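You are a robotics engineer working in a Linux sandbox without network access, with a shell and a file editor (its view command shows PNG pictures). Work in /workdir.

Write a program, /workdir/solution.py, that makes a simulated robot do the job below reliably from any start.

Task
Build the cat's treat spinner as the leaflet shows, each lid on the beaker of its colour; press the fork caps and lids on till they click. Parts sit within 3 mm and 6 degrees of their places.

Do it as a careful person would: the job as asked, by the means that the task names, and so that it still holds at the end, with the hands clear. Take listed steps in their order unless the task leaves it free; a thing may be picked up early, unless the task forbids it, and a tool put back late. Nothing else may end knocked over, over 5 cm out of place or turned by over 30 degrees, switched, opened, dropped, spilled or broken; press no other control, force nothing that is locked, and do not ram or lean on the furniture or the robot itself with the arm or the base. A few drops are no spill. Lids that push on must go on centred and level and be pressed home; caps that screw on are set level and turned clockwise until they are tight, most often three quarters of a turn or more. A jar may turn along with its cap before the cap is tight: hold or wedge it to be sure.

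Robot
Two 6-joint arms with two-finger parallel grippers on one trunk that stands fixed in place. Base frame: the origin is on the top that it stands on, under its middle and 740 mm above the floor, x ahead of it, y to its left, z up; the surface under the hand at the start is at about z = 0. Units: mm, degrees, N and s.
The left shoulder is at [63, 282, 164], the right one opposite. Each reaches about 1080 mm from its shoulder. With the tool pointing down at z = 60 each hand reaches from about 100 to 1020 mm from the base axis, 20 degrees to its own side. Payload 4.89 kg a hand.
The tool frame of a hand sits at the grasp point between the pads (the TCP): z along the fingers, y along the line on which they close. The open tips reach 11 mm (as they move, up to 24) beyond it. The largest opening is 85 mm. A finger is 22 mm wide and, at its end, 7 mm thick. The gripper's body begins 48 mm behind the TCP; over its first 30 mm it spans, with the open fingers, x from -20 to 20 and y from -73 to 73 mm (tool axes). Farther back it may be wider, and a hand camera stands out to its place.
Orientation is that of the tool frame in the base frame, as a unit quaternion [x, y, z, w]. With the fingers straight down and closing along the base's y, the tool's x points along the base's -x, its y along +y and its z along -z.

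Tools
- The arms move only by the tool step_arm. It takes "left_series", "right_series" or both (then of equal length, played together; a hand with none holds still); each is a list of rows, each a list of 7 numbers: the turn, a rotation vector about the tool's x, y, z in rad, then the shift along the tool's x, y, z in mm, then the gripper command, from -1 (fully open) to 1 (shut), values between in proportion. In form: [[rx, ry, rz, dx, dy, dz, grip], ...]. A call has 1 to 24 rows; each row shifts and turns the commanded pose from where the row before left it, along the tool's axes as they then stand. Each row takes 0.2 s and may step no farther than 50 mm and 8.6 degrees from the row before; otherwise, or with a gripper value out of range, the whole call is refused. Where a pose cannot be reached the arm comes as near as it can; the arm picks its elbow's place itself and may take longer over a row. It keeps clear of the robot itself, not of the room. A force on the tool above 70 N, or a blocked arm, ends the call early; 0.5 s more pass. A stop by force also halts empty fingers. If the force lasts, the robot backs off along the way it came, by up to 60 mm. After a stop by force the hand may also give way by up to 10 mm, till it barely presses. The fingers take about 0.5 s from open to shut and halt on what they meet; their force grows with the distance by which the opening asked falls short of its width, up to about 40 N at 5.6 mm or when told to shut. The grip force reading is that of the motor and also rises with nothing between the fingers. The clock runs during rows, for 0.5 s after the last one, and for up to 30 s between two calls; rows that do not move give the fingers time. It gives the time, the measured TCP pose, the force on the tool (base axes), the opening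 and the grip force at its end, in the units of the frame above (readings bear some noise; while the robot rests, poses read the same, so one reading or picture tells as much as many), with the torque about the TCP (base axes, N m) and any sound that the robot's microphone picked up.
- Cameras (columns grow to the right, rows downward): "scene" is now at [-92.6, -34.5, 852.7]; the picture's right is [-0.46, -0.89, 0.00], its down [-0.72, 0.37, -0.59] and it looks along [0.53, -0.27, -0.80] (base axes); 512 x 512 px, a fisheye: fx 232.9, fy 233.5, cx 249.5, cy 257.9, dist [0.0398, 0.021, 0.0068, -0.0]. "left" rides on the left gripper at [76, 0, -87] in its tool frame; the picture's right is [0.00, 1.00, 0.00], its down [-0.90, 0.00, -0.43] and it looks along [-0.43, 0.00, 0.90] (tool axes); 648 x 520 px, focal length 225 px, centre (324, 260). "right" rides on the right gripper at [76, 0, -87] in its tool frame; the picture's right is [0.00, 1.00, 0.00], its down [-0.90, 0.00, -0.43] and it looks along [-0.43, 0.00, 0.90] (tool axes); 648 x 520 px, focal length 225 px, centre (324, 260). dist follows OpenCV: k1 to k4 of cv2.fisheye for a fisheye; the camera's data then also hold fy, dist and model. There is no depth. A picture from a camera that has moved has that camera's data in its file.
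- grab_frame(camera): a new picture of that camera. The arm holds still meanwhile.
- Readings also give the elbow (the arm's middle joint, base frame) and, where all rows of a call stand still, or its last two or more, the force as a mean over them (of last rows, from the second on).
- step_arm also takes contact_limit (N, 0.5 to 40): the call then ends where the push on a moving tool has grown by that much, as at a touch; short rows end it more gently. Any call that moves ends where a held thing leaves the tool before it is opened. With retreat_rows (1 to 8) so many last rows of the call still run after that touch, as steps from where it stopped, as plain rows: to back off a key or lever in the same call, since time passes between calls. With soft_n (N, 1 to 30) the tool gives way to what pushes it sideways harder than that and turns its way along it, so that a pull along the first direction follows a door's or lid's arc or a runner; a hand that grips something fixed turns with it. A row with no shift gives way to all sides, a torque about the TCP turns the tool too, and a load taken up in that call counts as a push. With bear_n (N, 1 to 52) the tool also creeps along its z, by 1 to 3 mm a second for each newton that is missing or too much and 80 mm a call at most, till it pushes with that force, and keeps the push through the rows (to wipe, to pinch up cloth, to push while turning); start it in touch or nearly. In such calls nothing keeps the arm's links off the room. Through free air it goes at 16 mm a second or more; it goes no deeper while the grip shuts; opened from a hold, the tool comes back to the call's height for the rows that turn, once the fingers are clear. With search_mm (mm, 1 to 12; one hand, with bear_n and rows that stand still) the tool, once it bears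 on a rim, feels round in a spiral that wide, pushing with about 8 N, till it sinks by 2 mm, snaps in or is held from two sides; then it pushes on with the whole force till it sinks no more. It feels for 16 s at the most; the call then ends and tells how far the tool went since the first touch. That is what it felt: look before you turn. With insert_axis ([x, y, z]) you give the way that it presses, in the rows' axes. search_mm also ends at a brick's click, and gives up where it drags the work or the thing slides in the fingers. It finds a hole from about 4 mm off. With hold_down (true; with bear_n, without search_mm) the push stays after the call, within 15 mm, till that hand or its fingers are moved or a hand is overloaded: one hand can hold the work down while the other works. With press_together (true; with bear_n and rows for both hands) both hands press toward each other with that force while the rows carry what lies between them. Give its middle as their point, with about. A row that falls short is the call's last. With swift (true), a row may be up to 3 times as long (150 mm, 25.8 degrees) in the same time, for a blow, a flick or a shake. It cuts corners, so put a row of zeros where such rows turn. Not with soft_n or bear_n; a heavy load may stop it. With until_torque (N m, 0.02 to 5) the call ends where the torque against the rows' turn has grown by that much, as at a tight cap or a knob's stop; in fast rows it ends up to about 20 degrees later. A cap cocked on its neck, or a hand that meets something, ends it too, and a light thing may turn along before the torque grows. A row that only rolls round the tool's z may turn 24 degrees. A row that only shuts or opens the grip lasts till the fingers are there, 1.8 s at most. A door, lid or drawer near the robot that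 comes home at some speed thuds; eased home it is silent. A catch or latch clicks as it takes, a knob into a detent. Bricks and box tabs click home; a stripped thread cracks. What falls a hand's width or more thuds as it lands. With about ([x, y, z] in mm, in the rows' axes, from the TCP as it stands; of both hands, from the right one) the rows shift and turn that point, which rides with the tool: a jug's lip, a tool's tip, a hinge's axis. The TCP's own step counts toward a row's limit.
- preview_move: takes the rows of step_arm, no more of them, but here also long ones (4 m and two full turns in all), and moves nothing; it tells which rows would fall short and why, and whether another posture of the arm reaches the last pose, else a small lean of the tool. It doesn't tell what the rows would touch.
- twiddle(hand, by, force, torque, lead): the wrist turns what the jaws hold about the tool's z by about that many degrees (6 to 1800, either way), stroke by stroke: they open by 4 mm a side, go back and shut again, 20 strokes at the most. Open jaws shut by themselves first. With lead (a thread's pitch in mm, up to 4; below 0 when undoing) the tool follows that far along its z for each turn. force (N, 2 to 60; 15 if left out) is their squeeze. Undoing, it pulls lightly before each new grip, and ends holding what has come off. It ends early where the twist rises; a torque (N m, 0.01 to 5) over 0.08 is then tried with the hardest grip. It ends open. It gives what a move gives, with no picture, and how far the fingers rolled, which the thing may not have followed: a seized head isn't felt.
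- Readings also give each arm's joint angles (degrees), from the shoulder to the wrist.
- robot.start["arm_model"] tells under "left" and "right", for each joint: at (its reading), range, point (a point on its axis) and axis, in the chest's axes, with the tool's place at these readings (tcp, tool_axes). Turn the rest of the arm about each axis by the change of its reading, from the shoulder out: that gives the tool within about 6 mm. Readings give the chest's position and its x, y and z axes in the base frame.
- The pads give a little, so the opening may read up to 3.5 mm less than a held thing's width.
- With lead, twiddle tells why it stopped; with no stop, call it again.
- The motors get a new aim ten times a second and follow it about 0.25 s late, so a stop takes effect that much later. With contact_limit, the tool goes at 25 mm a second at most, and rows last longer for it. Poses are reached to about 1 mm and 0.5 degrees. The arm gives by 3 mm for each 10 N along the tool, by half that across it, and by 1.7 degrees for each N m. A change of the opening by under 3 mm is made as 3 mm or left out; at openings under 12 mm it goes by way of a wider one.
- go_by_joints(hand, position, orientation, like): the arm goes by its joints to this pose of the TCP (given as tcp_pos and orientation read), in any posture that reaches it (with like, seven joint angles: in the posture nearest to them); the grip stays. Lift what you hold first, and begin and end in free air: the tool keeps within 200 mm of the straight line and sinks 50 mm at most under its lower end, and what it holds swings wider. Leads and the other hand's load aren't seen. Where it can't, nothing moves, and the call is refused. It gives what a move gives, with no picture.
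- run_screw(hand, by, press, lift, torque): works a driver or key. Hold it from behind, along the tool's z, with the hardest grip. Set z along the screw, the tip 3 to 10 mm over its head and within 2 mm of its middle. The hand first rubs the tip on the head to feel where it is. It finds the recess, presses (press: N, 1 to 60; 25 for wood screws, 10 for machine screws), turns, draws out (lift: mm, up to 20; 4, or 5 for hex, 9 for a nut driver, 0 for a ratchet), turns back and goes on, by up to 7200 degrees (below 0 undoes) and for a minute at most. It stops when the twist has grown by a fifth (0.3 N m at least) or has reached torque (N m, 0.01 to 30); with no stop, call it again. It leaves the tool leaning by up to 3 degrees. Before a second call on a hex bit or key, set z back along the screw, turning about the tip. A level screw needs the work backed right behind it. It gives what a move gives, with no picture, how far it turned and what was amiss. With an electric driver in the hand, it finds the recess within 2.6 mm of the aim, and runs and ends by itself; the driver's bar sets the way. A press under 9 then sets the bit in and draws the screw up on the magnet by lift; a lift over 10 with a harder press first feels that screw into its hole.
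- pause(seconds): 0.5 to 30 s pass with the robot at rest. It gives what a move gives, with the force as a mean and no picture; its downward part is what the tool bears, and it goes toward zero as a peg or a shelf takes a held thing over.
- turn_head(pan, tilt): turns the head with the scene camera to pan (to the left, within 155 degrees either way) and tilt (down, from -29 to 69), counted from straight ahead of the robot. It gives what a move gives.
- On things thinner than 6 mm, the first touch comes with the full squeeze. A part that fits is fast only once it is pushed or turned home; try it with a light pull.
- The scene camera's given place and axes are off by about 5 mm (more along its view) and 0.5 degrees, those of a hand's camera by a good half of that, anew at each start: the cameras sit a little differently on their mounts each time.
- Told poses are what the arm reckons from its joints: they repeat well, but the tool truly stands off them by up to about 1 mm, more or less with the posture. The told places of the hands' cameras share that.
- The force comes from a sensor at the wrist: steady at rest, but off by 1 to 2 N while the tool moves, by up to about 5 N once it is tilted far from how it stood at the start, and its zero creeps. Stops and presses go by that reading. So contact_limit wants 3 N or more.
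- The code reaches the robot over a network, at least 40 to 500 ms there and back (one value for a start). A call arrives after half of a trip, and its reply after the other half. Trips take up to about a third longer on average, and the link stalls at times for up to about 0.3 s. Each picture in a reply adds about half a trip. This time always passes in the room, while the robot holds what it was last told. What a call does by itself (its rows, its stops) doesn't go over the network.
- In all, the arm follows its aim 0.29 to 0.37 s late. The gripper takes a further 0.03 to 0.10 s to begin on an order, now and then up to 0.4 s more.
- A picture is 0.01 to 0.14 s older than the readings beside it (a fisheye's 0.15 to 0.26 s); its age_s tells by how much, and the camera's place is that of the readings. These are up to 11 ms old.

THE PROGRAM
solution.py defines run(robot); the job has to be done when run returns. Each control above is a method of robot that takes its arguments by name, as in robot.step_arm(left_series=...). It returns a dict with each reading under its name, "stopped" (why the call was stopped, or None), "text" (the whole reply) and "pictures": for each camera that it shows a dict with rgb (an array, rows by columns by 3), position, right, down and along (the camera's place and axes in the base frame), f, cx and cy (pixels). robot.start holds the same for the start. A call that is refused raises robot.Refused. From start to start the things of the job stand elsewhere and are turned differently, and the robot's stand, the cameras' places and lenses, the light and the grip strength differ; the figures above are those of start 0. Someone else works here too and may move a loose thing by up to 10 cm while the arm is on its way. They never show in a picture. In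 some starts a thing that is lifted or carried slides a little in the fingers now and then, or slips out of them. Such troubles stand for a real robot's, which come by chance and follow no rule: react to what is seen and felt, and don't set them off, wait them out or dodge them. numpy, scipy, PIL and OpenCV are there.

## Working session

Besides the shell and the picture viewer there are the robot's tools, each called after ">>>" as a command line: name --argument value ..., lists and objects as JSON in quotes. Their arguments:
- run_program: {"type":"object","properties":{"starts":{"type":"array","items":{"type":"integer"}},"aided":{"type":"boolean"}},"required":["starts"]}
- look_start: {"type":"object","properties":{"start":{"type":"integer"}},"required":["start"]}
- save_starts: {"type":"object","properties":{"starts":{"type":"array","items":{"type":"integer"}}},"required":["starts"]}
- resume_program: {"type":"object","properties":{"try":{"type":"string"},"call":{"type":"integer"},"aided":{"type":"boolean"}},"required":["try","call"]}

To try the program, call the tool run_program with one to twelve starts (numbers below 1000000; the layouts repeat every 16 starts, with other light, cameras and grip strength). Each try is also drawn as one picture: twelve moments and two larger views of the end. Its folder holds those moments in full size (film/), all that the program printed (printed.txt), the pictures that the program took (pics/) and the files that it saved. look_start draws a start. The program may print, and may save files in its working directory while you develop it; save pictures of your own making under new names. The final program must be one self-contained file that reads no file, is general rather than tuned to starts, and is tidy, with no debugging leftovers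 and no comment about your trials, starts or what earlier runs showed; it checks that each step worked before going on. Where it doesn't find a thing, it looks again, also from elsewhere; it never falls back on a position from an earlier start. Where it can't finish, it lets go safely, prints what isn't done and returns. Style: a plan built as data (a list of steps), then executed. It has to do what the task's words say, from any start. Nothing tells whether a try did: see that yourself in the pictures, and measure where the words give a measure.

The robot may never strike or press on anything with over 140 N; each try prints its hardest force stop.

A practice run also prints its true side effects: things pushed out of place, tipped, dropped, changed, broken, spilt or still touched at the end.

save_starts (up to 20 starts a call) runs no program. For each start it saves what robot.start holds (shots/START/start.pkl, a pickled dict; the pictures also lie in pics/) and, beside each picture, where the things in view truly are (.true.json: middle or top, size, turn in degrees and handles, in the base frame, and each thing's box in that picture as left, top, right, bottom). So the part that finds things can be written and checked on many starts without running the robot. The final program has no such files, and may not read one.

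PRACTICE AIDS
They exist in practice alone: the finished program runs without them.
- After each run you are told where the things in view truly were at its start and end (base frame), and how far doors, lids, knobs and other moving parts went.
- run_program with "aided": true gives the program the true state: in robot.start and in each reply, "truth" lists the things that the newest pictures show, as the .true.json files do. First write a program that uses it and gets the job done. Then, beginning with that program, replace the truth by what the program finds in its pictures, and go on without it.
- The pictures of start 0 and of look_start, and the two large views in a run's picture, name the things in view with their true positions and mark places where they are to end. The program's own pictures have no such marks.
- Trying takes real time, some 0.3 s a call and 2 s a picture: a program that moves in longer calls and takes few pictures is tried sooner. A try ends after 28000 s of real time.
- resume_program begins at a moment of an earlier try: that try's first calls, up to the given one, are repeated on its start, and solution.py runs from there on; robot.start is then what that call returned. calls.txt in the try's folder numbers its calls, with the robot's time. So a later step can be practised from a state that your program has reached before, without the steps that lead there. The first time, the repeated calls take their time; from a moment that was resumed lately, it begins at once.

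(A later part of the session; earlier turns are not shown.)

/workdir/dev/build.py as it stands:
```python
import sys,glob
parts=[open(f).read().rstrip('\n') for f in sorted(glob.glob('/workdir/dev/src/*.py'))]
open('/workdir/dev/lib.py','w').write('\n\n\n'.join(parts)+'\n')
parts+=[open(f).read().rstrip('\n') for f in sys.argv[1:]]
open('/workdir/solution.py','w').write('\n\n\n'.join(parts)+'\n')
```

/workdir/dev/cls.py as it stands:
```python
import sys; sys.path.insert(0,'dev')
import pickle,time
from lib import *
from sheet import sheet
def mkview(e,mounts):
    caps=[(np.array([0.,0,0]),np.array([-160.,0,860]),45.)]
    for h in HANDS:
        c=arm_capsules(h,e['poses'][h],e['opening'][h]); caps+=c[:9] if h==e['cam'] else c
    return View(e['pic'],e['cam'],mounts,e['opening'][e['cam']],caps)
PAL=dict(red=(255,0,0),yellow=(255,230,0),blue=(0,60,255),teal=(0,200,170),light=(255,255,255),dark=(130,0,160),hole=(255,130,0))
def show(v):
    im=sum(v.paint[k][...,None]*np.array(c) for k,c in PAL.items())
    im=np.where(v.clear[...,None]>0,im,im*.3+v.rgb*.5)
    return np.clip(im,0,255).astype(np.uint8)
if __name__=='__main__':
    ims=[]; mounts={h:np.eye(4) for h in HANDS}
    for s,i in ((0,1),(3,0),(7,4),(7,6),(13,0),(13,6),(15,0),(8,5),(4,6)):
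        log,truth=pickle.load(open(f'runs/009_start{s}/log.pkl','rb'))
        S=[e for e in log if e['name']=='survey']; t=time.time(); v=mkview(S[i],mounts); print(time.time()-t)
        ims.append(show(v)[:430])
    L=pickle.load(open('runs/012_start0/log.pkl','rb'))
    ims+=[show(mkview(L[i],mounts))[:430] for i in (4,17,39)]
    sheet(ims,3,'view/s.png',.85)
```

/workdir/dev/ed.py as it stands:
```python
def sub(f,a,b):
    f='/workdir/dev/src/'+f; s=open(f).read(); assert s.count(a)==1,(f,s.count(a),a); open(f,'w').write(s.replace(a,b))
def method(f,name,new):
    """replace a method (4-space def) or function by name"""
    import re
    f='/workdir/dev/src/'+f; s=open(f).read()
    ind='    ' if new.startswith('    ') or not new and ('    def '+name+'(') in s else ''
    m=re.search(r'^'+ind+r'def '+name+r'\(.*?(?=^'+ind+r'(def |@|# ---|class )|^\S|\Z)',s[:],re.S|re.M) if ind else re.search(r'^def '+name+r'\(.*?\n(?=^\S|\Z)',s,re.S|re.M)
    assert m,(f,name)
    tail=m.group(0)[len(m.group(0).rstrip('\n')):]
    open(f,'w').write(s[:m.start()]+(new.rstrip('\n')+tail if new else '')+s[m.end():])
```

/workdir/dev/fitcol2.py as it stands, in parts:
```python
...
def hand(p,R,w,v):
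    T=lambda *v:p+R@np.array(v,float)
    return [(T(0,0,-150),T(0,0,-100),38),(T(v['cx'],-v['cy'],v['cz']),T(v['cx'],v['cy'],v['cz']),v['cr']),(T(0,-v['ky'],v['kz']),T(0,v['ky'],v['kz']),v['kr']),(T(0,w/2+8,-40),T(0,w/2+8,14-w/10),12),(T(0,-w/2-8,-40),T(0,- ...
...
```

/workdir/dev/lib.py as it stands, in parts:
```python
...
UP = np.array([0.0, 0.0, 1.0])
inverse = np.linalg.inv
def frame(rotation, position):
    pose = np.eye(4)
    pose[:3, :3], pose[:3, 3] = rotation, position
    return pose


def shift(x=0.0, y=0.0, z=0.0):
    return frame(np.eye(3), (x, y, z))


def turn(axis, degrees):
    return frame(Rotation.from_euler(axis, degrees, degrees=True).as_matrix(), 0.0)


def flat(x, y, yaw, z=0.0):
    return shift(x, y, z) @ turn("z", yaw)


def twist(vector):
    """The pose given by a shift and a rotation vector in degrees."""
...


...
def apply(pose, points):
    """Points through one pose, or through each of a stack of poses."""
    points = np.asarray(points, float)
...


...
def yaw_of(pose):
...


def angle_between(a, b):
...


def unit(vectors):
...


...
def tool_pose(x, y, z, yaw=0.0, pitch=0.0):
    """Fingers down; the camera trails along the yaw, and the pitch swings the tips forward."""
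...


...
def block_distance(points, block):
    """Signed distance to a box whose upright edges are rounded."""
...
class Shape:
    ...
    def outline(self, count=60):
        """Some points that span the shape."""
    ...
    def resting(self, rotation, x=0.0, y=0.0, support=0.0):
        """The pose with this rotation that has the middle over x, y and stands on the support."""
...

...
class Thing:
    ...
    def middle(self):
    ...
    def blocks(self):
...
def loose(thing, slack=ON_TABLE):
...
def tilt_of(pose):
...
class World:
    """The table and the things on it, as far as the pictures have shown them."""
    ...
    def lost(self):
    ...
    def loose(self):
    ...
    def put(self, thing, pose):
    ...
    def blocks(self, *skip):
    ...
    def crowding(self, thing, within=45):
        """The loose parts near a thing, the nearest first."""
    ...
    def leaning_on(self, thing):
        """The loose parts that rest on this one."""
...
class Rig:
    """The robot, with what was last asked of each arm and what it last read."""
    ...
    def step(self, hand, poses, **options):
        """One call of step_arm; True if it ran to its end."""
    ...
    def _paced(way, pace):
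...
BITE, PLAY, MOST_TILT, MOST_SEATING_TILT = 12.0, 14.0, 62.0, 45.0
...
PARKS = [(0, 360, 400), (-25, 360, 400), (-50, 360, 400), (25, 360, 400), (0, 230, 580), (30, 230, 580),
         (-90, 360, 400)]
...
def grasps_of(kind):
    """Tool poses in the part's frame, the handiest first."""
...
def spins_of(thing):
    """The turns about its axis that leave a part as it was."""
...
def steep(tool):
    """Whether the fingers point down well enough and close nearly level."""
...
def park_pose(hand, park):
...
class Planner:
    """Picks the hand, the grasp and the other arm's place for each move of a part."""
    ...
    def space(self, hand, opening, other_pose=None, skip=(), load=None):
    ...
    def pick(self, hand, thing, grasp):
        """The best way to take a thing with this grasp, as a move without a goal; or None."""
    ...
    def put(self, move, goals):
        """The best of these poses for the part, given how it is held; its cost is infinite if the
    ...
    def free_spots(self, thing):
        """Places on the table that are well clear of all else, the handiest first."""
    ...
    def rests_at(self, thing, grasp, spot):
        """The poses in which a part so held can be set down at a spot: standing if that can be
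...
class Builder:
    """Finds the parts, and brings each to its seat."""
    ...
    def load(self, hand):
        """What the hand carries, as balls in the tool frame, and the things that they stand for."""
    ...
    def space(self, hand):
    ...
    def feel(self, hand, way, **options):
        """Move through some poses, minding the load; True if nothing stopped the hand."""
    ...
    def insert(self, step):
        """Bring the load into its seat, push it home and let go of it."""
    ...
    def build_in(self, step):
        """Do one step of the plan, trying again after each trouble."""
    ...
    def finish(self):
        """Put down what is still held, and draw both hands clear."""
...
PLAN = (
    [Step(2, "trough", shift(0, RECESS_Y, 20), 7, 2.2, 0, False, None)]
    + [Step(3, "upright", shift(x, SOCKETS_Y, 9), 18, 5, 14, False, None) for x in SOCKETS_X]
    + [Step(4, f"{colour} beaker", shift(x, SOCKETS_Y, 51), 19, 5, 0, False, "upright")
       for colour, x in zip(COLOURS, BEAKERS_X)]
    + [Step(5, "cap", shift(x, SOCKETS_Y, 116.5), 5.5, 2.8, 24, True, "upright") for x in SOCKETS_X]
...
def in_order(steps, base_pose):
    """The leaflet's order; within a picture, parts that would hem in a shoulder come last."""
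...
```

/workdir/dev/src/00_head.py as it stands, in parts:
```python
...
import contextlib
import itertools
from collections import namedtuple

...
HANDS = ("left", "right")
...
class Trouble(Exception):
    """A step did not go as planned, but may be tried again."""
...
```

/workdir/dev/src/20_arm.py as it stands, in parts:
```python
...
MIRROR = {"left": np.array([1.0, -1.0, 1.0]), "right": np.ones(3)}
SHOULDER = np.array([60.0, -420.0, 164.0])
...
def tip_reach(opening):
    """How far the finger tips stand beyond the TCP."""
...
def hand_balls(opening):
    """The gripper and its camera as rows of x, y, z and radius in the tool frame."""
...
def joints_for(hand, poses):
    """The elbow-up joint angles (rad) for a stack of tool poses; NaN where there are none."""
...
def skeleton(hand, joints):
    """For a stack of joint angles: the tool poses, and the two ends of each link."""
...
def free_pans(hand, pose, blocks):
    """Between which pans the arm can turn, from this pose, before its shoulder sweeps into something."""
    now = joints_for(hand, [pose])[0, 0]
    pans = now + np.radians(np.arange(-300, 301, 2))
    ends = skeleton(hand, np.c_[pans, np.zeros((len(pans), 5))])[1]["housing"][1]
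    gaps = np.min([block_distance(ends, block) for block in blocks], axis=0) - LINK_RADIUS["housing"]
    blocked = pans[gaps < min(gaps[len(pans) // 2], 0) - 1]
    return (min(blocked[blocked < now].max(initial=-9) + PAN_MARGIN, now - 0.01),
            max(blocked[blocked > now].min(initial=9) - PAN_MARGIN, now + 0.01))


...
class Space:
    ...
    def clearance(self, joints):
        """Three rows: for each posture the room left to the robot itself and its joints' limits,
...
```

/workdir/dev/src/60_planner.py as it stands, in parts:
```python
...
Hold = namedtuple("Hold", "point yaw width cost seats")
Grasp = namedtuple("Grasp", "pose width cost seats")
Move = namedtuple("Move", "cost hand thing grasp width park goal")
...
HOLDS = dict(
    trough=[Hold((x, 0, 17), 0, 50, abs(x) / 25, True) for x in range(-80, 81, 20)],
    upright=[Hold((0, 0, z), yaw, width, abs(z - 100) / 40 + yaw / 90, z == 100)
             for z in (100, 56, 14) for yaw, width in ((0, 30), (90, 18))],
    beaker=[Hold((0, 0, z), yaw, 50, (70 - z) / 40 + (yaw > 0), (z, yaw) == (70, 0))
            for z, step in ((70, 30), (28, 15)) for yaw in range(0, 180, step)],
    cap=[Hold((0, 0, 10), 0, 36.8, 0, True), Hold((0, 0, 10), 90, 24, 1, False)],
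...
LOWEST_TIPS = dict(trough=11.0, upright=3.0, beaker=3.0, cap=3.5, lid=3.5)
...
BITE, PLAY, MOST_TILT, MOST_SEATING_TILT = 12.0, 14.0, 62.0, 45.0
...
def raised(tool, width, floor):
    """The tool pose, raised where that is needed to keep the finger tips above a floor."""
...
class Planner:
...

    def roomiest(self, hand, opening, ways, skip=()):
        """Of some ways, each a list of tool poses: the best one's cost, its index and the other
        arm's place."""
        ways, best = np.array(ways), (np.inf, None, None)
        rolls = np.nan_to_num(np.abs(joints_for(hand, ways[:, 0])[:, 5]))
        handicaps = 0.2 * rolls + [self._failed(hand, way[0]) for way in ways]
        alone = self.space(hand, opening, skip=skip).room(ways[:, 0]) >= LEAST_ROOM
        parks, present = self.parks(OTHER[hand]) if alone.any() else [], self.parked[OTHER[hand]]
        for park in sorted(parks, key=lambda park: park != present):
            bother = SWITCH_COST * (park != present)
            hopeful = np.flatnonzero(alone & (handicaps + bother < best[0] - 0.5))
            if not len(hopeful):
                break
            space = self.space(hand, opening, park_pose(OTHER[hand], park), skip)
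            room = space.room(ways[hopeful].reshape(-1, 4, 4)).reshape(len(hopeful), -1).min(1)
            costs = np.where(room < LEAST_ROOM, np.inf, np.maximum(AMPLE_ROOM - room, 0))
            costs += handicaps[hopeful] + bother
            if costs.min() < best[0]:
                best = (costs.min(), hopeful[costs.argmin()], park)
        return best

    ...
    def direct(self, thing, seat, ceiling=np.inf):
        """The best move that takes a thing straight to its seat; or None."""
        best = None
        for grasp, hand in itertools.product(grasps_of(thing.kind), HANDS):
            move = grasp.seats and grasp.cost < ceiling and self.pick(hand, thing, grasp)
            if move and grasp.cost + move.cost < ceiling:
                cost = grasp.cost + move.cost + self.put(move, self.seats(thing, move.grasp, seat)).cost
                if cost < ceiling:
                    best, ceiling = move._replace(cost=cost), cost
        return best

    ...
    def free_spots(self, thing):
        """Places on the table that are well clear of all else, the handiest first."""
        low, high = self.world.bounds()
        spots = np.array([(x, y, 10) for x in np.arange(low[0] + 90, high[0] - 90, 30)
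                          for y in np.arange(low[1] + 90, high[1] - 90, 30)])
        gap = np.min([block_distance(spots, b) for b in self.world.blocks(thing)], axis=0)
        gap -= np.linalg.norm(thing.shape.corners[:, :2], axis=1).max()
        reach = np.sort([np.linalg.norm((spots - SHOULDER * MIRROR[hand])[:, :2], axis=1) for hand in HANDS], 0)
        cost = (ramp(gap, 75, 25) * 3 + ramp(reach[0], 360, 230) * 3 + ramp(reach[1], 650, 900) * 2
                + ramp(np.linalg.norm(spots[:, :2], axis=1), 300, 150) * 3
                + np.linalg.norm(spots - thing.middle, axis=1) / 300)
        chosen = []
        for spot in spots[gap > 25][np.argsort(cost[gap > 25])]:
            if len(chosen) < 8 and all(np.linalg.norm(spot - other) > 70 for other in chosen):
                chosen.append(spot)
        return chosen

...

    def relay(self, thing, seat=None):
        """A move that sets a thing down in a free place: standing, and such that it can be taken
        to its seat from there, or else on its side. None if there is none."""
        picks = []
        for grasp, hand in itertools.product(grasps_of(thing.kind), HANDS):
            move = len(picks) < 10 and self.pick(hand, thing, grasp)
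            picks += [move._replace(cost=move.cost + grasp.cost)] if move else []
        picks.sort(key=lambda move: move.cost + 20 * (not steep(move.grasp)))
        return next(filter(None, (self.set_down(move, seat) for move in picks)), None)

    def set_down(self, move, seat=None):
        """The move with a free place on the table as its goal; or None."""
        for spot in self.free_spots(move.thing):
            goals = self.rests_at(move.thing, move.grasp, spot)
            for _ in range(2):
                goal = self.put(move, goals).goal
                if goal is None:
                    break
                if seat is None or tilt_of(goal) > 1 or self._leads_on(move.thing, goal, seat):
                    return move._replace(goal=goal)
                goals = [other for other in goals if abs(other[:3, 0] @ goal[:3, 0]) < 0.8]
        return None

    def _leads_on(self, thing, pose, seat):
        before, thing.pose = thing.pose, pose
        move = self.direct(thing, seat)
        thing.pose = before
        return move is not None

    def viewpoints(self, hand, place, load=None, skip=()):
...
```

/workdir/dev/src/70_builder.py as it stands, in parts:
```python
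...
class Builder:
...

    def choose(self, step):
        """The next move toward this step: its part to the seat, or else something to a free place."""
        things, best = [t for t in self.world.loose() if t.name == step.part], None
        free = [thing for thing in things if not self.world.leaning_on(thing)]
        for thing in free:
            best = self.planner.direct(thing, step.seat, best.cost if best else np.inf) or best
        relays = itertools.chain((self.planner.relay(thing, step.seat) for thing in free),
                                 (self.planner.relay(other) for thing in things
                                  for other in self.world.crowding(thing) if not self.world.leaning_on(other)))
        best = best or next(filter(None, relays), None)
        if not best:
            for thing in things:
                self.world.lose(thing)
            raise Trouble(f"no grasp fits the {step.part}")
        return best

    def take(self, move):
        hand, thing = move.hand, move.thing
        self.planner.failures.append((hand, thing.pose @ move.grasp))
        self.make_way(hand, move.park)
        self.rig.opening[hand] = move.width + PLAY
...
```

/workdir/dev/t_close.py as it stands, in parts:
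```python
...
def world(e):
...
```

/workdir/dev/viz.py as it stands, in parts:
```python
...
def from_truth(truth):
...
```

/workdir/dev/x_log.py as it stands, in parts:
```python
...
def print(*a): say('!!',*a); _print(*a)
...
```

```bash
cd /workdir && cat > dev/t_plan.py <<'E'
"""offline: whole Builder logic with a kinematic fake rig and perfect sight. args: layouts; env MESS=seed scatters/tips things"""
from viz import *
import json,glob,os,lib
def layout(s):
    f=f'dev/world{s}.pkl'; W=World()
    if os.path.exists(f):
        D=pickle.load(open(f,'rb')); W.far,W.left=D[:2]
        for t,p in zip(W.things,D[2]): t.pose=p
    else:
        T={(x['name'],*x['centre']):x for c in ('scene','left','right') for x in json.load(open(f'shots/{s}/pics/000_{c}.true.json'))['things']}
        W.far,W.left=780,640
        for t in from_truth(T.values()): [x for x in W.things if x.name==t.name and x.pose is None][0].pose=t.pose
    if s==1:
        for t,p in zip(W.things,pickle.load(open('/tmp/w1.pkl','rb'))[0]): t.pose=p
    W.things=[t for t in W.things if t.pose is not None]; W.measured=True
    return W
class FakeRig:
    def __init__(s): s.asked={h:park_pose(h,PARKS[0]) for h in HANDS}; s.opening={h:85. for h in HANDS}; s.clicks=0; s.reply={'stopped':None}; s.rows=0; s.w=0
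    def pose(s,h): return s.asked[h]
    def width(s,h): return s.w
    def follow(s,h,way,pace=48,**k):
        s.rows+=len(Rig._paced([s.asked[h]]+list(way),pace))+3; p=way[-1]; s.asked[h]=frame(Rotation.from_matrix(p[:3,:3]).as_matrix(),p[:3,3]); return True
    def grip(s,h,o): s.opening[h]=o; return s.w
    def reachable(s,h,p): return True
class Sim(Builder):
    def __init__(s,W):
        s.rig=FakeRig(); s.world=W; s.planner=Planner(W,s.rig); s.held=None; s.out=[]; s.was={}
        W.track=W.sits=lambda *a:True; W.missed=lambda *a:[]
        def lose(t): s.was[t]=t.pose; World.lose(W,t)
        def search(*a):
            for t in W.lost(): t.pose=s.was[t]
        W.lose,W.search=lose,search
    def look(s,h,resting=None): return None
    def aim(s,v,step,spin): return s.world.base.pose@step.seat@spin
    def lower(s,goal,d,f): s.feel(s.held.hand,[goal@s.held.grasp]); s.rig.clicks=1; return 0
    def take(s,m):
        s.rig.w=m.width; tool=m.thing.pose@m.grasp
        s.out.append('%s%s%s'%(m.hand[0],int(angle_between(tool[:3,2],-UP)+.5) or '','R' if m.goal is not None else '')); Builder.take(s,m)
    def travel(s,h,g):
        t0=time.time(); Builder.travel(s,h,g)
        if time.time()-t0>2.5: s.out.append('(%.0fs)'%(time.time()-t0))
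def mess(W,seed):
    rng=np.random.default_rng(seed); parts=[t for t in W.things if t.kind not in('base','leaflet')]
    for t in rng.choice(parts,6,replace=False):
        for _ in range(50):
            a=rng.uniform(0,6.3); xy=t.middle[:2]+rng.uniform(30,100)*np.array([np.cos(a),np.sin(a)])
            rest=t.shape.rests[rng.integers(len(t.shape.rests))] if rng.random()<.5 and t.kind in os.environ.get('TIP','upright beaker cap') else np.eye(4)
            p=t.shape.resting(turn('z',rng.uniform(0,360))@rest,*xy); pts=apply(p,t.shape.outline())
            if min(block_distance(pts,b).min() for b in W.blocks(t))>8 and min(np.linalg.norm((pts-SHOULDER*MIRROR[h])[:,:2],axis=1).min() for h in HANDS)>95 and np.linalg.norm(pts[:,:2],axis=1).min()>80 and xy[0]>W.far-830 and free_gap(pts)>0:
                t.pose=p; break
def free_gap(pts): return min(np.linalg.norm(pts-skeleton(h,np.zeros((1,6)))[1]['housing'][1][0],axis=1).min()-60 for h in HANDS)
if __name__=='__main__':
  for s in map(int,sys.argv[1:]):
    W=layout(s)
    if 'MESS' in os.environ: mess(W,int(os.environ['MESS'])*100+s)
    B=Sim(W); t0=time.time(); lib.print=lambda *a:B.out.append('['+a[0].split(': ')[-1][:60]+']')
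    try:
        for st in in_order(PLAN,W.base.pose):
            if not any(t.name==st.part for t in W.loose()): B.out.append('MISSING'); continue
            B.out.append('| '+st.part[0]+st.part.split()[-1][:1]); B.build_in(st)
    except Impasse as e: B.out.append('IMPASSE '+str(e))
    B.finish(); print(s,'%.0fs'%(time.time()-t0),'rows',B.rig.rows,' '.join(B.out)[:900],flush=True)
E
(python3 dev/t_plan.py 15 0 1 2 3 4 5 6 > /tmp/a.txt 2>&1 & python3 dev/t_plan.py 7 8 9 10 11 12 13 14 > /tmp/b.txt 2>&1; wait); cat /tmp/a.txt /tmp/b.txt
```

```text
15 14s rows 1688 | tt r | uu r | uu r | uu r | uu l | bb r | rb r | yb l15R l | cc r | cc r | cc r | cc l15 | bl r15 | rl r30 | yl r15
0 5s rows 1385 | tt r | uu r | uu r | uu r | uu l | rb l | yb r | bb r | cc r | cc r | cc r | cc l | rl l | yl l15 | bl l
1 6s rows 1535 | tt r22R r | uu r | uu r | uu r | uu r45 | rb r | yb r | bb r | cc r | cc r | cc r | cc r | rl r | yl l | bl l
2 11s rows 1551 | tt l | uu l | uu l | uu l | uu l | rb r | yb r30R r | bb r | cc r | cc r | cc l | cc l45 | rl l | yl l | bl l
3 5s rows 1467 | tt l | uu l | uu l | uu r | uu l | rb l | yb r | bb r | cc r | cc r | cc r | cc l | rl r | yl r | bl l15
4 7s rows 1577 | tt r | uu r | uu r | uu r | uu l | rb l | yb r | bb r45R r | cc r | cc l | cc l | cc l15 | rl l | yl l | bl r
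5 5s rows 1490 | tt l | uu l | uu l | uu l15 | uu l | rb r | yb r | bb r | cc l | cc l | cc l | cc l30 | rl l | yl l15 | bl r
6 10s rows 1494 | tt l | uu l | uu l | uu l | uu l30 | rb l | yb l | bb l | cc l | cc l30 | cc l45 | cc r30 | rl r15 | yl l | bl r
7 10s rows 1563 | tt l | uu l | uu l | uu l | uu l (4s) | yb l | bb r | rb r | cc r | cc r | cc r | cc r15 | yl l30 | bl l15 | rl r
8 4s rows 1379 | tt l | uu l | uu l | uu l | uu l | rb r | yb r | bb r | cc r | cc r | cc l | cc l | rl r15 | yl r30 | bl r
9 7s rows 1440 | tt l | uu r | uu r | uu r | uu r | rb r | yb r | bb r | cc r | cc r | cc r | cc l | rl r30 | yl l | bl r
10 4s rows 1220 | tt l | uu l | uu l | uu l | uu l | rb r | yb r | bb r | cc r | cc r | cc r | cc l | rl r15 | yl r MISSING
11 5s rows 1249 | tt r | uu l | uu l | uu l MISSING | rb r | yb r | bb r | cc r | cc r | cc r15 MISSING | rl r15 | yl r | bl r
12 7s rows 1412 | tt l | uu l | uu l | uu l15 | uu r30 | rb r | yb r | bb r | cc r | cc r | cc r | cc r | rl r | yl l | bl l
13 20s rows 0 | tt [no grasp fits the trough] [no grasp fits the trough] [no grasp fits the trough] [no grasp fits the trough] [no grasp fits the trough] [no grasp fits the trough] [no grasp fits the trough] [no grasp fits the trough] [no grasp fits the trough] [no grasp fits the trough] [no grasp fits the trough] [no grasp fits the trough] [no grasp fits the trough] [no grasp fits the trough] IMPASSE the trough could not be built in
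14 6s rows 1447 | tt l30 | uu l | uu l | uu l | uu r | rb r30 | yb r | bb r | cc l | cc l | cc l | cc r | rl r | yl l15 | bl l
```

```bash
cd /workdir && cat > /tmp/t4.py <<'E'
import sys; sys.path.insert(0,'/workdir/dev')
from t_plan import *
W=layout(13); B=Sim(W); P=B.planner
for t in W.things: print(t.name,t.middle.round(),round(yaw_of(t.pose)),end='; ')
print(np.degrees(free_pans('left',B.rig.pose('left'),W.blocks())))
t=W.things[2]
for h in HANDS:
  for g in grasps_of('trough')[:3]:
    for sp in spins_of(t):
        tool=t.pose@sp@g.pose; J=joints_for(h,[tool]); print(h,np.degrees(J).round(),P.space(h,64).clearance(J).T)
E
python3 /tmp/t4.py
```

```text
base [240.  32.  14.] 146; leaflet [633. 125. 133.] -84; trough [284. 558.  11.] 153; red lid [ 256. -190.    8.] 77; yellow lid [ 368. -188.    8.] 99; blue lid [ 415. -352.    8.] -82; red beaker [ 204. -309.   40.] 123; yellow beaker [ 573. -155.   40.] 89; blue beaker [ 585. -269.   40.] 156; upright [152. 265.  57.] 20; upright [213. 244.  57.] 40; upright [509. 467.  56.] -146; upright [543. 413.  56.] 124; cap [186. 351.   8.] 55; cap [268. 343.   8.] 2; cap [451. 287.   8.] 151; cap [293. 425.   8.] 58; [-15.   510.66]
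left [[-62. -18. 157. 139.  90.  91.]] [[-99. -99. -99.]]
left [[-62. -18. 157. 139.  90. -89.]] [[-99. -99. -99.]]
left [[-57. -15. 155. 140.  90.  96.]] [[-99. -99. -99.]]
left [[-67. -21. 158. 137.  90. -94.]] [[-99. -99. -99.]]
left [[-67. -21. 158. 137.  90.  86.]] [[-99. -99. -99.]]
left [[-57. -15. 155. 140.  90. -84.]] [[-99. -99. -99.]]
right [[ 69.  nan  nan  nan  90. -84.]] [[-99. -99. -99.]]
right [[69. nan nan nan 90. 96.]] [[-99. -99. -99.]]
right [[ 68.  nan  nan  nan  90. -85.]] [[-99. -99. -99.]]
right [[71. nan nan nan 90. 97.]] [[-99. -99. -99.]]
right [[ 71.  nan  nan  nan  90. -83.]] [[-99. -99. -99.]]
right [[68. nan nan nan 90. 95.]] [[-99. -99. -99.]]
```

```bash
cd /workdir && cat > /tmp/e.py <<'E'
import sys,re; sys.path.insert(0,'/workdir/dev')
from ed import *
method('70_builder.py','choose','''    def choose(self, step):
        """The next move toward this step: its part to the seat or to a handier place, or else a part
        that is in the way to a free place."""
        things, best = [t for t in self.world.loose() if t.name == step.part], None
        free = [thing for thing in things if not self.world.leaning_on(thing)]
        for thing in free:
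            best = self.planner.direct(thing, step.seat, best.cost if best else np.inf) or best
        if not best:
            others = [other for thing in things for other in self.world.leaning_on(thing)]
            others += self.planner.hemming() + [other for thing in things for other in self.world.crowding(thing)]
            relays = itertools.chain((self.planner.relay(thing, step.seat) for thing in free),
                                     (self.planner.relay(other) for other in others
                                      if not self.world.leaning_on(other)))
            best = next(filter(None, relays), None)
        if not best:
            for thing in things:
                self.world.lose(thing)
            raise Trouble(f"no grasp fits the {step.part}")
        return best
''')
sub('60_planner.py','''    def roomiest(''','''    def hemming(self):
        """The loose parts that keep an arm from turning on its foot."""
        return [thing for thing in self.world.loose() if thing.kind in HOLDS and any(
            np.ptp(free_pans(hand, self.rig.pose(hand), thing.blocks())) < 2 * np.pi + 6 for hand in HANDS)]

    def roomiest(''')
sub('60_planner.py','''if thing.kind in HOLDS and any(
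            np.ptp(free_pans(hand, self.rig.pose(hand), thing.blocks())) < 2 * np.pi + 6 for hand in HANDS)]''','''if thing.kind in HOLDS and np.isfinite(
            [free_pans(hand, self.rig.pose(hand), thing.blocks()) for hand in HANDS]).any()]''')
sub('20_arm.py','max(initial=-9)','max(initial=-np.inf)')
sub('20_arm.py','min(initial=9)','min(initial=np.inf)')
sub('60_planner.py','''        chosen = []
        for spot in spots[gap > 25][np.argsort(cost[gap > 25])]:''','''        chosen, free = [], (gap > 25) & (reach[0] > 245)
        for spot in spots[free][np.argsort(cost[free])]:''')
E
python3 /tmp/e.py && python3 dev/build.py && python3 dev/t_plan.py 13; (MESS=1 python3 dev/t_plan.py 15 0 1 2 3 4 5 6 > /tmp/a.txt 2>&1 & MESS=1 python3 dev/t_plan.py 7 8 9 10 11 12 13 14 > /tmp/b.txt 2>&1; wait); cat /tmp/a.txt /tmp/b.txt | cut -c1-420
```

```text
13 11s rows 1541 | tt l15R l | uu l | uu l | uu l | uu l | rb l | yb l | bb l | cc l | cc l15 | cc l15 | cc r15R l | rl l | yl l | bl l
15 13s rows 1790 | tt r | uu r | uu r | uu r | uu r | bb r | rb r | yb l15R l | cc r | cc r | cc l15 | cc r45R r | bl r30 | rl r30 | yl r15
0 6s rows 1384 | tt r | uu r | uu r | uu r | uu l | rb l | yb r | bb r | cc r | cc r | cc l | cc l15 | rl l | yl l15 | bl l
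1 10s rows 1955 | tt r | uu r | uu r | uu r30R r | uu r60R l45 | rb r30R r | yb r | bb r | cc r | cc r | cc r | cc r15R l60R r | rl r | yl l | bl l
2 13s rows 1617 | tt l | uu l | uu l | uu l | uu l | rb r | yb r30R r | bb r | cc r | cc l | cc l15 | cc r | rl l | yl l | bl l
3 6s rows 1550 | tt l | uu l | uu l | uu r | uu l | rb l | yb r | bb r | cc r | cc r | cc l | cc l45R l | rl r | yl r | bl l
4 8s rows 1613 | tt r | uu r | uu r | uu r | uu l | rb r | yb r | bb r45R r | cc r | cc l | cc l15 | cc l60 | rl l | yl l | bl r
5 6s rows 1535 | tt l | uu l | uu l | uu l15 | uu l | rb r | yb r | bb r | cc r | cc r | cc l30 | cc l60R l | rl l | yl l15 | bl r
6 17s rows 1636 | tt l | uu l | uu l | uu l | uu l30 | rb l | yb l2R lR lR lR lR lR lR lR lR lR lR lR lR lR IMPASSE the yellow beaker could not be built in
7 22s rows 1479 | tt l | uu l | uu l | uu l | uu l15R [no grasp fits the upright] [no grasp fits the upright] [no grasp fits the upright] [no grasp fits the upright] [no grasp fits the upright] [no grasp fits the upright] [no grasp fits the upright] [no grasp fits the upright] [no grasp fits the upright] [no grasp fits the upright] [no grasp fits the upright] [no grasp fits the upright] [no grasp fits the upright] IM
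8 6s rows 1526 | tt r | uu l | uu l | uu l60 | uu l30R l | rb r | yb r | bb r | cc r | cc r | cc l | cc l | rl r | yl r30 | bl r
9 20s rows 1597 | tt l | uu l | uu l | uu r | uu r | rb r | yb r2R rR rR rR rR rR rR rR rR rR rR rR rR rR IMPASSE the yellow beaker could not be built in
10 11s rows 1430 | tt l | uu l | uu l | uu l | uu l60R r45 (5s) | rb r | yb r | bb r | cc r | cc l | cc l | cc l60 | rl r15 | yl r MISSING
11 11s rows 1611 | tt r | uu l | uu l | uu r30R r MISSING | rb r | yb r | bb r | cc r | cc r15 | cc lR r30R (3s) r MISSING | rl r | yl r | bl r
12 13s rows 1962 | tt l | uu l | uu l | uu l | uu r30 | rb r | yb r | bb r | cc r | cc r15R r15R r15R r15R r15R r15R r15R r15R r15R r15R r15R r15R r15R r15R IMPASSE the cap could not be built in
13 13s rows 1692 | tt l15R l | uu l | uu l | uu l | uu l30R l | rb l | yb l | bb l | cc l | cc l15 | cc r45 | cc r15R l | rl l | yl l | bl l
14 9s rows 1775 | tt l | uu l | uu l | uu l60 | uu l60R l30R l | rb r30 | yb r | bb r | cc l | cc l | cc r | cc r30R r | rl r | yl l15 | bl l
```

```bash
cd /workdir && cat > /tmp/t4.py <<'E'
import sys; sys.path.insert(0,'/workdir/dev')
from t_plan import *
for s,name in ((6,'yellow beaker'),(9,'yellow beaker'),(7,'upright'),(12,'cap')):
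    W=layout(s); mess(W,100+s); B=Sim(W); P=B.planner
    for t in W.things:
        if t.name==name:
            seat=[x for x in PLAN if x.part==name][0].seat
            d=P.direct(t,seat); print(s,name,t.middle.round(),t.pose[2,:3].round(2),'direct',d is not None)
            if d is None:
                ok=[(g,h,P.pick(h,t,g)) for g in grasps_of(t.kind) for h in HANDS]; ok=[(g,h,m) for g,h,m in ok if m]
                print('  picks',[(h[0],int(g.pose[2,3]),int(angle_between(g.pose[:3,2],-UP)),int(g.width)) for g,h,m in ok][:16],len(ok))
                r=P.relay(t,seat); print('  relay',r and (r.goal[:3,3].round(),r.goal[2,:3].round(2)))
E
python3 /tmp/t4.py
```

```text
6 yellow beaker [ 279. -306.   26.] [-0.47  0.88  0.  ] direct False
  picks [('l', 30, 74, 50), ('r', 30, 74, 50), ('l', 28, 89, 50), ('l', 30, 75, 50), ('r', 30, 75, 50), ('l', 25, 105, 50), ('l', 28, 90, 50), ('l', 25, 105, 50)] 8
  relay (array([ 358., -373.,   26.]), array([-0.5 ,  0.87, -0.  ]))
9 yellow beaker [ 425. -389.   26.] [0.47 0.88 0.  ] direct False
  picks [('l', 30, 74, 50), ('r', 30, 74, 50), ('l', 28, 89, 50), ('r', 28, 89, 50), ('l', 30, 75, 50), ('r', 30, 75, 50), ('r', 25, 105, 50), ('l', 28, 90, 50), ('r', 28, 90, 50), ('r', 25, 105, 50)] 10
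  relay (array([ 458., -661.,   26.]), array([ 0.5 ,  0.87, -0.  ]))
7 upright [207.  82.  56.] [ 0.  0. -1.] direct False
  picks [('l', 50, 119, 30), ('r', 50, 119, 30), ('l', 8, 119, 30), ('r', 8, 119, 30), ('l', 92, 135, 30), ('r', 8, 119, 18), ('r', 91, 135, 18), ('l', 48, 135, 30), ('r', 48, 135, 30), ('r', 47, 135, 18), ('l', 6, 135, 30), ('r', 6, 135, 30), ('l', 90, 150, 30), ('r', 90, 150, 30), ('r', 5, 135, 18), ('l', 46, 150, 30)] 65
  relay (array([496.,  91.,  15.]), array([0., 1., 0.]))
7 upright [256. 286.  57.] [0. 0. 1.] direct True
7 upright [270. 338.  57.] [ 0. -0.  1.] direct True
7 upright [318. 489.  56.] [0. 0. 1.] direct True
12 cap [176.  13.  12.] [-1.  0.  0.] direct False
  picks [('l', 24, 59, 36), ('r', 24, 59, 36), ('l', 12, 74, 36), ('r', 12, 74, 36), ('l', 24, 59, 36), ('r', 24, 59, 36), ('l', 10, 89, 36), ('r', 10, 89, 36), ('l', 12, 75, 36), ('r', 12, 75, 36), ('l', 7, 105, 36), ('r', 7, 105, 36), ('l', 10, 90, 36), ('r', 10, 90, 36), ('l', 7, 105, 36), ('r', 7, 105, 36)] 16
  relay (array([590., -10.,   0.]), array([0., 0., 1.]))
12 cap [343. 174.  18.] [0. 1. 0.] direct False
  picks [('r', 28, 45, 24), ('r', 28, 45, 24), ('r', 24, 59, 24), ('l', 13, 74, 24), ('r', 13, 74, 24), ('r', 24, 59, 24), ('l', 13, 75, 24), ('r', 13, 75, 24)] 8
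  relay (array([500., 110.,   0.]), array([0., 0., 1.]))
12 cap [531. 371.  18.] [0. 1. 0.] direct False
  picks [('l', 28, 45, 24), ('l', 24, 59, 24), ('r', 24, 59, 24), ('l', 13, 74, 24), ('r', 13, 74, 24), ('l', 24, 59, 24), ('l', 10, 89, 24), ('l', 13, 75, 24), ('l', 6, 105, 24), ('l', 10, 90, 24), ('l', 4, 119, 24), ('l', 1, 135, 24), ('l', 6, 105, 24), ('l', 4, 119, 24), ('l', 1, 135, 24)] 15
  relay (array([500., 110.,   0.]), array([0., 0., 1.]))
12 cap [105. 111.   8.] [0. 0. 1.] direct True
```

```bash
cd /workdir && cat > /tmp/e.py <<'E'
import sys,re; sys.path.insert(0,'/workdir/dev')
from ed import *
sub('60_planner.py','for z, step in ((70, 30), (28, 15))','for z, step in ((70, 30), (28, 15), (14, 15))')
E
python3 /tmp/e.py; python3 dev/build.py; cat > /tmp/t4.py <<'E'
import sys; sys.path.insert(0,'/workdir/dev')
from t_plan import *
for s,name,k in ((7,'upright',3),(12,'cap',1)):
    W=layout(s); mess(W,100+s); B=Sim(W); P=B.planner; n=0
    for st in in_order(PLAN,W.base.pose):
        if st.part==name:
            if n==k: break
            n+=1
        B.build_in(st)
    for it in range(3):
        print(s,'seat',(W.base.pose@st.seat)[:3,3].round(),[(t.middle.round(),t.pose[2,:3].round(1)) for t in W.loose() if t.name==name])
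        try: m=B.choose(st)
        except Trouble: 
            W.search(); t=[t for t in W.loose() if t.name==name][0]
            ok=[(g,h,P.pick(h,t,g)) for g in grasps_of(t.kind) for h in HANDS]; ok=[(g,h,m) for g,h,m in ok if m]
            print('  picks',[(h[0],int(g.pose[2,3]),int(angle_between(g.pose[:3,2],-UP)),int(g.width)) for g,h,m in ok][:16],len(ok))
            p=t.pose; t.pose=flat(496,91,0); print('direct from standing',P.direct(t,st.seat)); t.pose=p
            break
        print('   ',m.thing.middle.round(),m.hand,angle_between(m.grasp[:3,2],-UP),m.goal[:3,3].round(),m.goal[2,:3].round(1)); B.take(m); B.set_down()
    t=m.thing; t.pose=flat(*t.middle[:2],0); print('direct from standing',P.direct(t,st.seat) is not None, [(h,np.degrees(free_pans(h,B.rig.pose(h),W.blocks()))) for h in HANDS])
E
python3 /tmp/t4.py
```

```text
7 seat [ 187. -247.    9.] [(array([207.,  82.,  56.]), array([ 0.,  0., -1.]))]
    [246. 118.   8.] left 14.999999999999996 [438. 102.   0.] [0. 0. 1.]
7 seat [ 187. -247.    9.] [(array([207.,  82.,  56.]), array([ 0.,  0., -1.]))]
  picks [('l', 50, 119, 30), ('l', 8, 119, 30), ('l', 92, 135, 30), ('r', 91, 135, 18), ('l', 48, 135, 30), ('l', 6, 135, 30), ('l', 90, 150, 30), ('r', 5, 135, 18), ('l', 46, 150, 30), ('l', 94, 119, 30), ('r', 94, 119, 30), ('r', 45, 150, 18), ('l', 4, 150, 30), ('r', 4, 150, 30), ('l', 50, 119, 30), ('r', 50, 119, 30)] 50
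direct from standing Move(cost=np.float64(0.577927285233854), hand='left', thing=<lib.Thing object at 0x7f58c7883c50>, grasp=array([[ -1.  ,   0.  ,   0.  ,   0.  ],
       [  0.  ,   1.  ,   0.  ,   0.  ],
       [ -0.  ,   0.  ,  -1.  , 111.28],
       [  0.  ,   0.  ,   0.  ,   1.  ]]), width=30, park=(0, 360, 400), goal=None)
direct from standing False [('left', array([-inf,  inf])), ('right', array([-inf,  inf]))]
12 seat [340.  17. 116.] [(array([176.,  13.,  12.]), array([-1.,  0.,  0.])), (array([343., 174.,  18.]), array([0., 1., 0.])), (array([531., 371.,  18.]), array([0., 1., 0.]))]
    [176.  13.  12.] right 75.0 [507.  24.  12.] [-1.  0.  0.]
12 seat [340.  17. 116.] [(array([500.,  20.,  12.]), array([-1.,  0.,  0.])), (array([343., 174.,  18.]), array([0., 1., 0.])), (array([531., 371.,  18.]), array([0., 1., 0.]))]
    [500.  20.  12.] right 75.0 [507.  24.  12.] [-1.  0.  0.]
12 seat [340.  17. 116.] [(array([500.,  20.,  12.]), array([-1.,  0.,  0.])), (array([343., 174.,  18.]), array([0., 1., 0.])), (array([531., 371.,  18.]), array([0., 1., 0.]))]
    [500.  20.  12.] right 75.0 [507.  24.  12.] [-1.  0.  0.]
direct from standing True [('left', array([-inf,  inf])), ('right', array([-inf,  inf]))]
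```

```bash
cd /workdir && cat > /tmp/t4.py <<'E'
import sys; sys.path.insert(0,'/workdir/dev')
from t_plan import *
for s,name,k in ((12,'cap',1),):
    W=layout(s); mess(W,100+s); B=Sim(W); P=B.planner; n=0
    for st in in_order(PLAN,W.base.pose):
        if st.part==name:
            if n==k: break
            n+=1
        B.build_in(st)
    t=[t for t in W.loose() if t.name==name][0]
    ok=[(g,h,P.pick(h,t,g)) for g in grasps_of(t.kind) for h in HANDS]; ok=[(g,h,m) for g,h,m in ok if m and steep(m.grasp)]
    for g,h,m in ok:
        spot=P.free_spots(t)[0]; goals=P.rests_at(t,m.grasp,spot); S=P.space(h,m.width+PLAY,skip=[t])
        print(h,m.grasp[:3,3].round(1),spot,len(goals),P.put(m,goals).cost, S.clearance(joints_for(h,[x@m.grasp for x in goals])).round(1))
E
python3 /tmp/t4.py
```

```text
left [-16.4  -0.   24.3] [500.  20.  10.] 12 inf [[ 50.1  19.   32.7  50.3  16.1 -99.   13.6  63.4  59.5  36.3  88.9  81.4]
 [-43.4 -50.1  -0.3  38.3  74.8 -99.   -3.3  29.3  75.3  40.5  13.3 -44.3]
 [-20.7 -20.7 -20.7 -20.7 -20.7 -99.  -20.7 -20.7 -20.7 -20.7 -20.7 -20.7]]
right [-16.4  -0.   24.3] [500.  20.  10.] 12 inf [[ 47.7  87.  103.8  40.1  52.4  72.3  19.  -99.   11.9  52.1  33.8  19.2]
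 [-52.7 -46.6 -19.8  30.9  74.8  29.3  -3.3 -99.   75.3  40.5  13.3 -45.3]
 [-20.7 -20.7 -20.7 -20.7 -20.7 -20.7 -20.7 -99.  -20.7 -20.7 -20.7 -20.7]]
```

```bash
cd /workdir && cat > /tmp/e.py <<'E'
import sys,re; sys.path.insert(0,'/workdir/dev')
from ed import *
sub('00_head.py','import itertools\n','import functools\nimport itertools\n')
sub('60_planner.py','"pose width cost seats")','"pose width cost seats stands")')
method('60_planner.py','grasps_of','''def rests_for(shape, tool):
    """The ways to rest a part, standing or on its side, in which a hand that holds it so is steep."""
    over = twist(np.r_[0, 0, 0, 90 * unit(tool[:3, 1] * (1, 1, 0))])
    return [shape.resting(rest) for rest in (np.eye(4), over, inverse(over)) if steep(rest @ tool)]


def clears_table(tool, width):
    balls = hand_balls(width + PLAY)
    return (apply(tool, balls[:, :3])[:, 2] - balls[:, 3]).min() > 1


@functools.cache
def grasps_of(kind, shape):
    """Tool poses in the part's frame with which it can be set down again, the handiest first."""
    grasps = []
    for hold, tilt in itertools.product(HOLDS[kind], range(-150, 151, 15)):
        tool = tool_pose(*hold.point, hold.yaw, tilt) @ shift(z=BITE - tip_reach(hold.width))
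        rest, stands = rests_for(shape, tool)[0], abs(tilt) <= MOST_TILT
        tool = raised(rest @ tool, hold.width, LOWEST_TIPS[kind] if stands else 3.0)
        cost = hold.cost + (abs(tilt) / 15) ** 1.3 * (1.3 if tilt > 0 else 0.9)
        if clears_table(tool, hold.width):
            seats = hold.seats and abs(tilt) <= MOST_SEATING_TILT
            grasps.append(Grasp(inverse(rest) @ tool, hold.width, cost, seats, stands))
    return sorted(grasps, key=lambda grasp: grasp.cost)
''')
sub('60_planner.py','''        for grasp, hand in itertools.product(grasps_of(thing.kind), HANDS):
            move = grasp.seats''','''        for grasp, hand in itertools.product(grasps_of(thing.kind, thing.shape), HANDS):
            move = grasp.seats''')
method('60_planner.py','rests_at','''    def picks(self, thing, standing):
        """Moves that take a thing so that it can be set down standing, or only on its side."""
        for grasp, hand in itertools.product(grasps_of(thing.kind, thing.shape), HANDS):
            move = grasp.stands == standing and self.pick(hand, thing, grasp)
            if move:
                yield move._replace(cost=move.cost + grasp.cost)
''')
method('60_planner.py','relay','''    def relay(self, thing, seat=None):
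        """A move that sets a thing down in a free place, standing or else on its side; or None."""
        moves = (move for standing in (True, False) for move in
                 sorted(itertools.islice(self.picks(thing, standing), 8), key=lambda move: move.cost))
        return next(filter(None, (self.set_down(move, seat) for move in moves)), None)
''')
method('60_planner.py','set_down','''    def set_down(self, move, seat=None):
        """The move with a free place on the table as its goal, from which the part can be brought
        on toward a seat; or None."""
        rests = rests_for(move.thing.shape, move.grasp)
        for rest, spot in itertools.product(rests, self.free_spots(move.thing)):
            goals = [flat(*spot[:2], yaw) @ rest for yaw in range(0, 360, 30)]
            for _ in range(2):
                goal = self.put(move, goals).goal
                if goal is None:
                    break
                if seat is None or self._leads_on(move.thing, goal, seat):
                    return move._replace(goal=goal)
                goals = [other for other in goals if abs((other @ inverse(goal))[0, 0]) < 0.8]
        return None
''')
method('60_planner.py','_leads_on','''    def _leads_on(self, thing, pose, seat):
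        before, thing.pose = thing.pose, pose
        move = self.direct(thing, seat) if tilt_of(pose) < 1 else next(self.picks(thing, True), None)
        thing.pose = before
        return move is not None
''')
E
python3 /tmp/e.py; python3 dev/build.py;  (MESS=1 python3 dev/t_plan.py 6 7 9 12 1 > /tmp/a.txt 2>&1 & MESS=2 python3 dev/t_plan.py 7 8 9 10 11 12 13 14 15 > /tmp/b.txt 2>&1; MESS=2 python3 dev/t_plan.py 0 1 2 3 4 5 6 >> /tmp/b.txt 2>&1; wait); cat /tmp/a.txt /tmp/b.txt | sed -E 's/\| [a-z]{2} [lr](15|30)? //g' | cut -c1-300
```

```text
Still running in the background as job /tmp/bash_jobs.1000/c1e9b61da60d (pid 5708).
```

```bash
cd /workdir; cat /tmp/a.txt /tmp/b.txt | sed -E 's/\| [a-z]{2} [lr](15|30)? //g' | cut -c1-300
```

```text
7 11s rows 1867 (4s) | bb r30R r | cc l30R l | cc l60R r | rl r
8 5s rows 1497 | uu l60R r45 | bl r
9 6s rows 1649 | uu r60R l45 | cc l60 | bl r
10 5s rows 1335 | bb r30R r MISSING
11 28s rows 1464 MISSING | rb r60R r30R r MISSING | bl r
12 7s rows 1411 | bl l
```

```bash
cd /workdir; kill -- -$(cat /tmp/bash_jobs.1000/c1e9b61da60d/pid); cat > /tmp/t5.py <<'E'
import sys,signal; sys.path.insert(0,'/workdir/dev')
from t_plan import *
s,m=int(sys.argv[1]),int(sys.argv[2])
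W=layout(s); mess(W,100*m+s); B=Sim(W); P=B.planner; lib.print=lambda *a:B.out.append('['+a[0].split(': ')[-1][:60]+']')
def h(*a): raise KeyboardInterrupt
signal.signal(signal.SIGALRM,h); signal.alarm(40)
try:
  for st in in_order(PLAN,W.base.pose): B.out.append('| '+st.part); B.build_in(st)
except KeyboardInterrupt:
    print(B.out[-6:]); 
    for t in W.loose():
        if t.name==st.part:
            print(t.middle.round(),t.pose[2,:3].round(2),[(m.hand,m.grasp[:3,3].round(),round(m.cost,1)) for m in P.picks(t,True)][:8],len(list(P.picks(t,False))))
            for mv in list(P.picks(t,True))[:3]:
                S=P.space(mv.hand,mv.width+PLAY,skip=[t]); spot=P.free_spots(t)[0]
                print(spot,S.clearance(joints_for(mv.hand,[flat(*spot[:2],y)@rests_for(t.shape,mv.grasp)[0]@mv.grasp for y in range(0,360,60)])).round())
E
python3 /tmp/t5.py 6 1 > /tmp/a.txt & python3 /tmp/t5.py 13 2; wait; cat /tmp/a.txt
```

```text
['r45', '| red beaker', 'l', '| yellow beaker', 'l', '| blue beaker']
[ 648. -530.   26.] [-0.5   0.87  0.  ] [] 8
['l', '| upright', 'l30', '| red beaker', 'l', '| yellow beaker']
[438. 172.  26.] [-0.5   0.87  0.  ] [] 30
```

```bash
cd /workdir; cat > /tmp/t6.py <<'E'
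import sys; sys.path.insert(0,'/workdir/dev')
from t_plan import *
W=layout(6); B=Sim(W); P=B.planner; t=[t for t in W.things if t.name=='yellow beaker'][0]
t.pose=t.shape.resting(turn('z',0)@turn('x',90)@turn('z',-28),480,-100)
print(t.pose[2,:3])
for g in grasps_of(t.kind,t.shape):
    for sp in spins_of(t):
        tool=t.pose@sp@g.pose
        if g.stands and steep(tool):
            b=hand_balls(g.width+PLAY); c=apply(tool,b[:,:3]); d=[block_distance(c,k)-b[:,3] for k in t.blocks()]
            print(g.pose[:3,3].round(),round(angle_between(g.pose[:3,2],-UP)),[(x.min().round(1),b[x.argmin()].round()) for x in d])
E
python3 /tmp/t6.py
```

```text
[-0.47  0.88  0.  ]
[-2.  4. 78.] 30 [(np.float64(6.6), array([  6., -37.,   5.,   6.])), (np.float64(4.5), array([  8., -36.,  14.,   4.]))]
[ 2. -4. 78.] 30 [(np.float64(6.6), array([-6., 37.,  5.,  6.])), (np.float64(4.5), array([-8., 36., 14.,  4.]))]
[-2.  4. 36.] 30 [(np.float64(-2.3), array([  0.,   0., -68.,  22.])), (np.float64(-7.8), array([  5.,  45., -28.,  14.]))]
[-2.  4. 26.] 30 [(np.float64(-7.6), array([  0.,   0., -68.,  22.])), (np.float64(-7.8), array([  5.,  45., -28.,  14.]))]
[-3.  5. 76.] 45 [(np.float64(6.5), array([  6., -37.,   5.,   6.])), (np.float64(3.7), array([-6., 37.,  5.,  6.]))]
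[ 2. -4. 36.] 30 [(np.float64(-2.3), array([  0.,   0., -68.,  22.])), (np.float64(-7.8), array([ -5., -45., -28.,  14.]))]
[ 2. -4. 26.] 30 [(np.float64(-7.6), array([  0.,   0., -68.,  22.])), (np.float64(-7.8), array([ -5., -45., -28.,  14.]))]
[-3.  5. 34.] 45 [(np.float64(6.5), array([  6., -37.,   5.,   6.])), (np.float64(-5.2), array([  5.,  45., -28.,  14.]))]
[-3.  5. 25.] 45 [(np.float64(6.5), array([  6., -37.,   5.,   6.])), (np.float64(-5.1), array([  5.,  45., -28.,  14.]))]
[ 3. -5. 76.] 45 [(np.float64(6.5), array([ -6., -37.,   5.,   6.])), (np.float64(3.7), array([  6., -37.,   5.,   6.]))]
[-4.  7. 74.] 60 [(np.float64(6.5), array([ 6., 37.,  5.,  6.])), (np.float64(2.9), array([-6., 37.,  5.,  6.]))]
[ 3. -5. 34.] 45 [(np.float64(6.5), array([-6., 37.,  5.,  6.])), (np.float64(-5.2), array([ -5., -45., -28.,  14.]))]
[-4.  7. 32.] 60 [(np.float64(6.5), array([ 6., 37.,  5.,  6.])), (np.float64(-1.8), array([  5.,  45., -28.,  14.]))]
[ 3. -5. 25.] 45 [(np.float64(6.5), array([ -6., -37.,   5.,   6.])), (np.float64(-5.1), array([ -5., -45., -28.,  14.]))]
[-4.  7. 23.] 60 [(np.float64(6.5), array([ 6., 37.,  5.,  6.])), (np.float64(1.0), array([  5.,  45., -28.,  14.]))]
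[ 4. -7. 74.] 60 [(np.float64(6.5), array([ -6., -37.,   5.,   6.])), (np.float64(2.9), array([  6., -37.,   5.,   6.]))]
```

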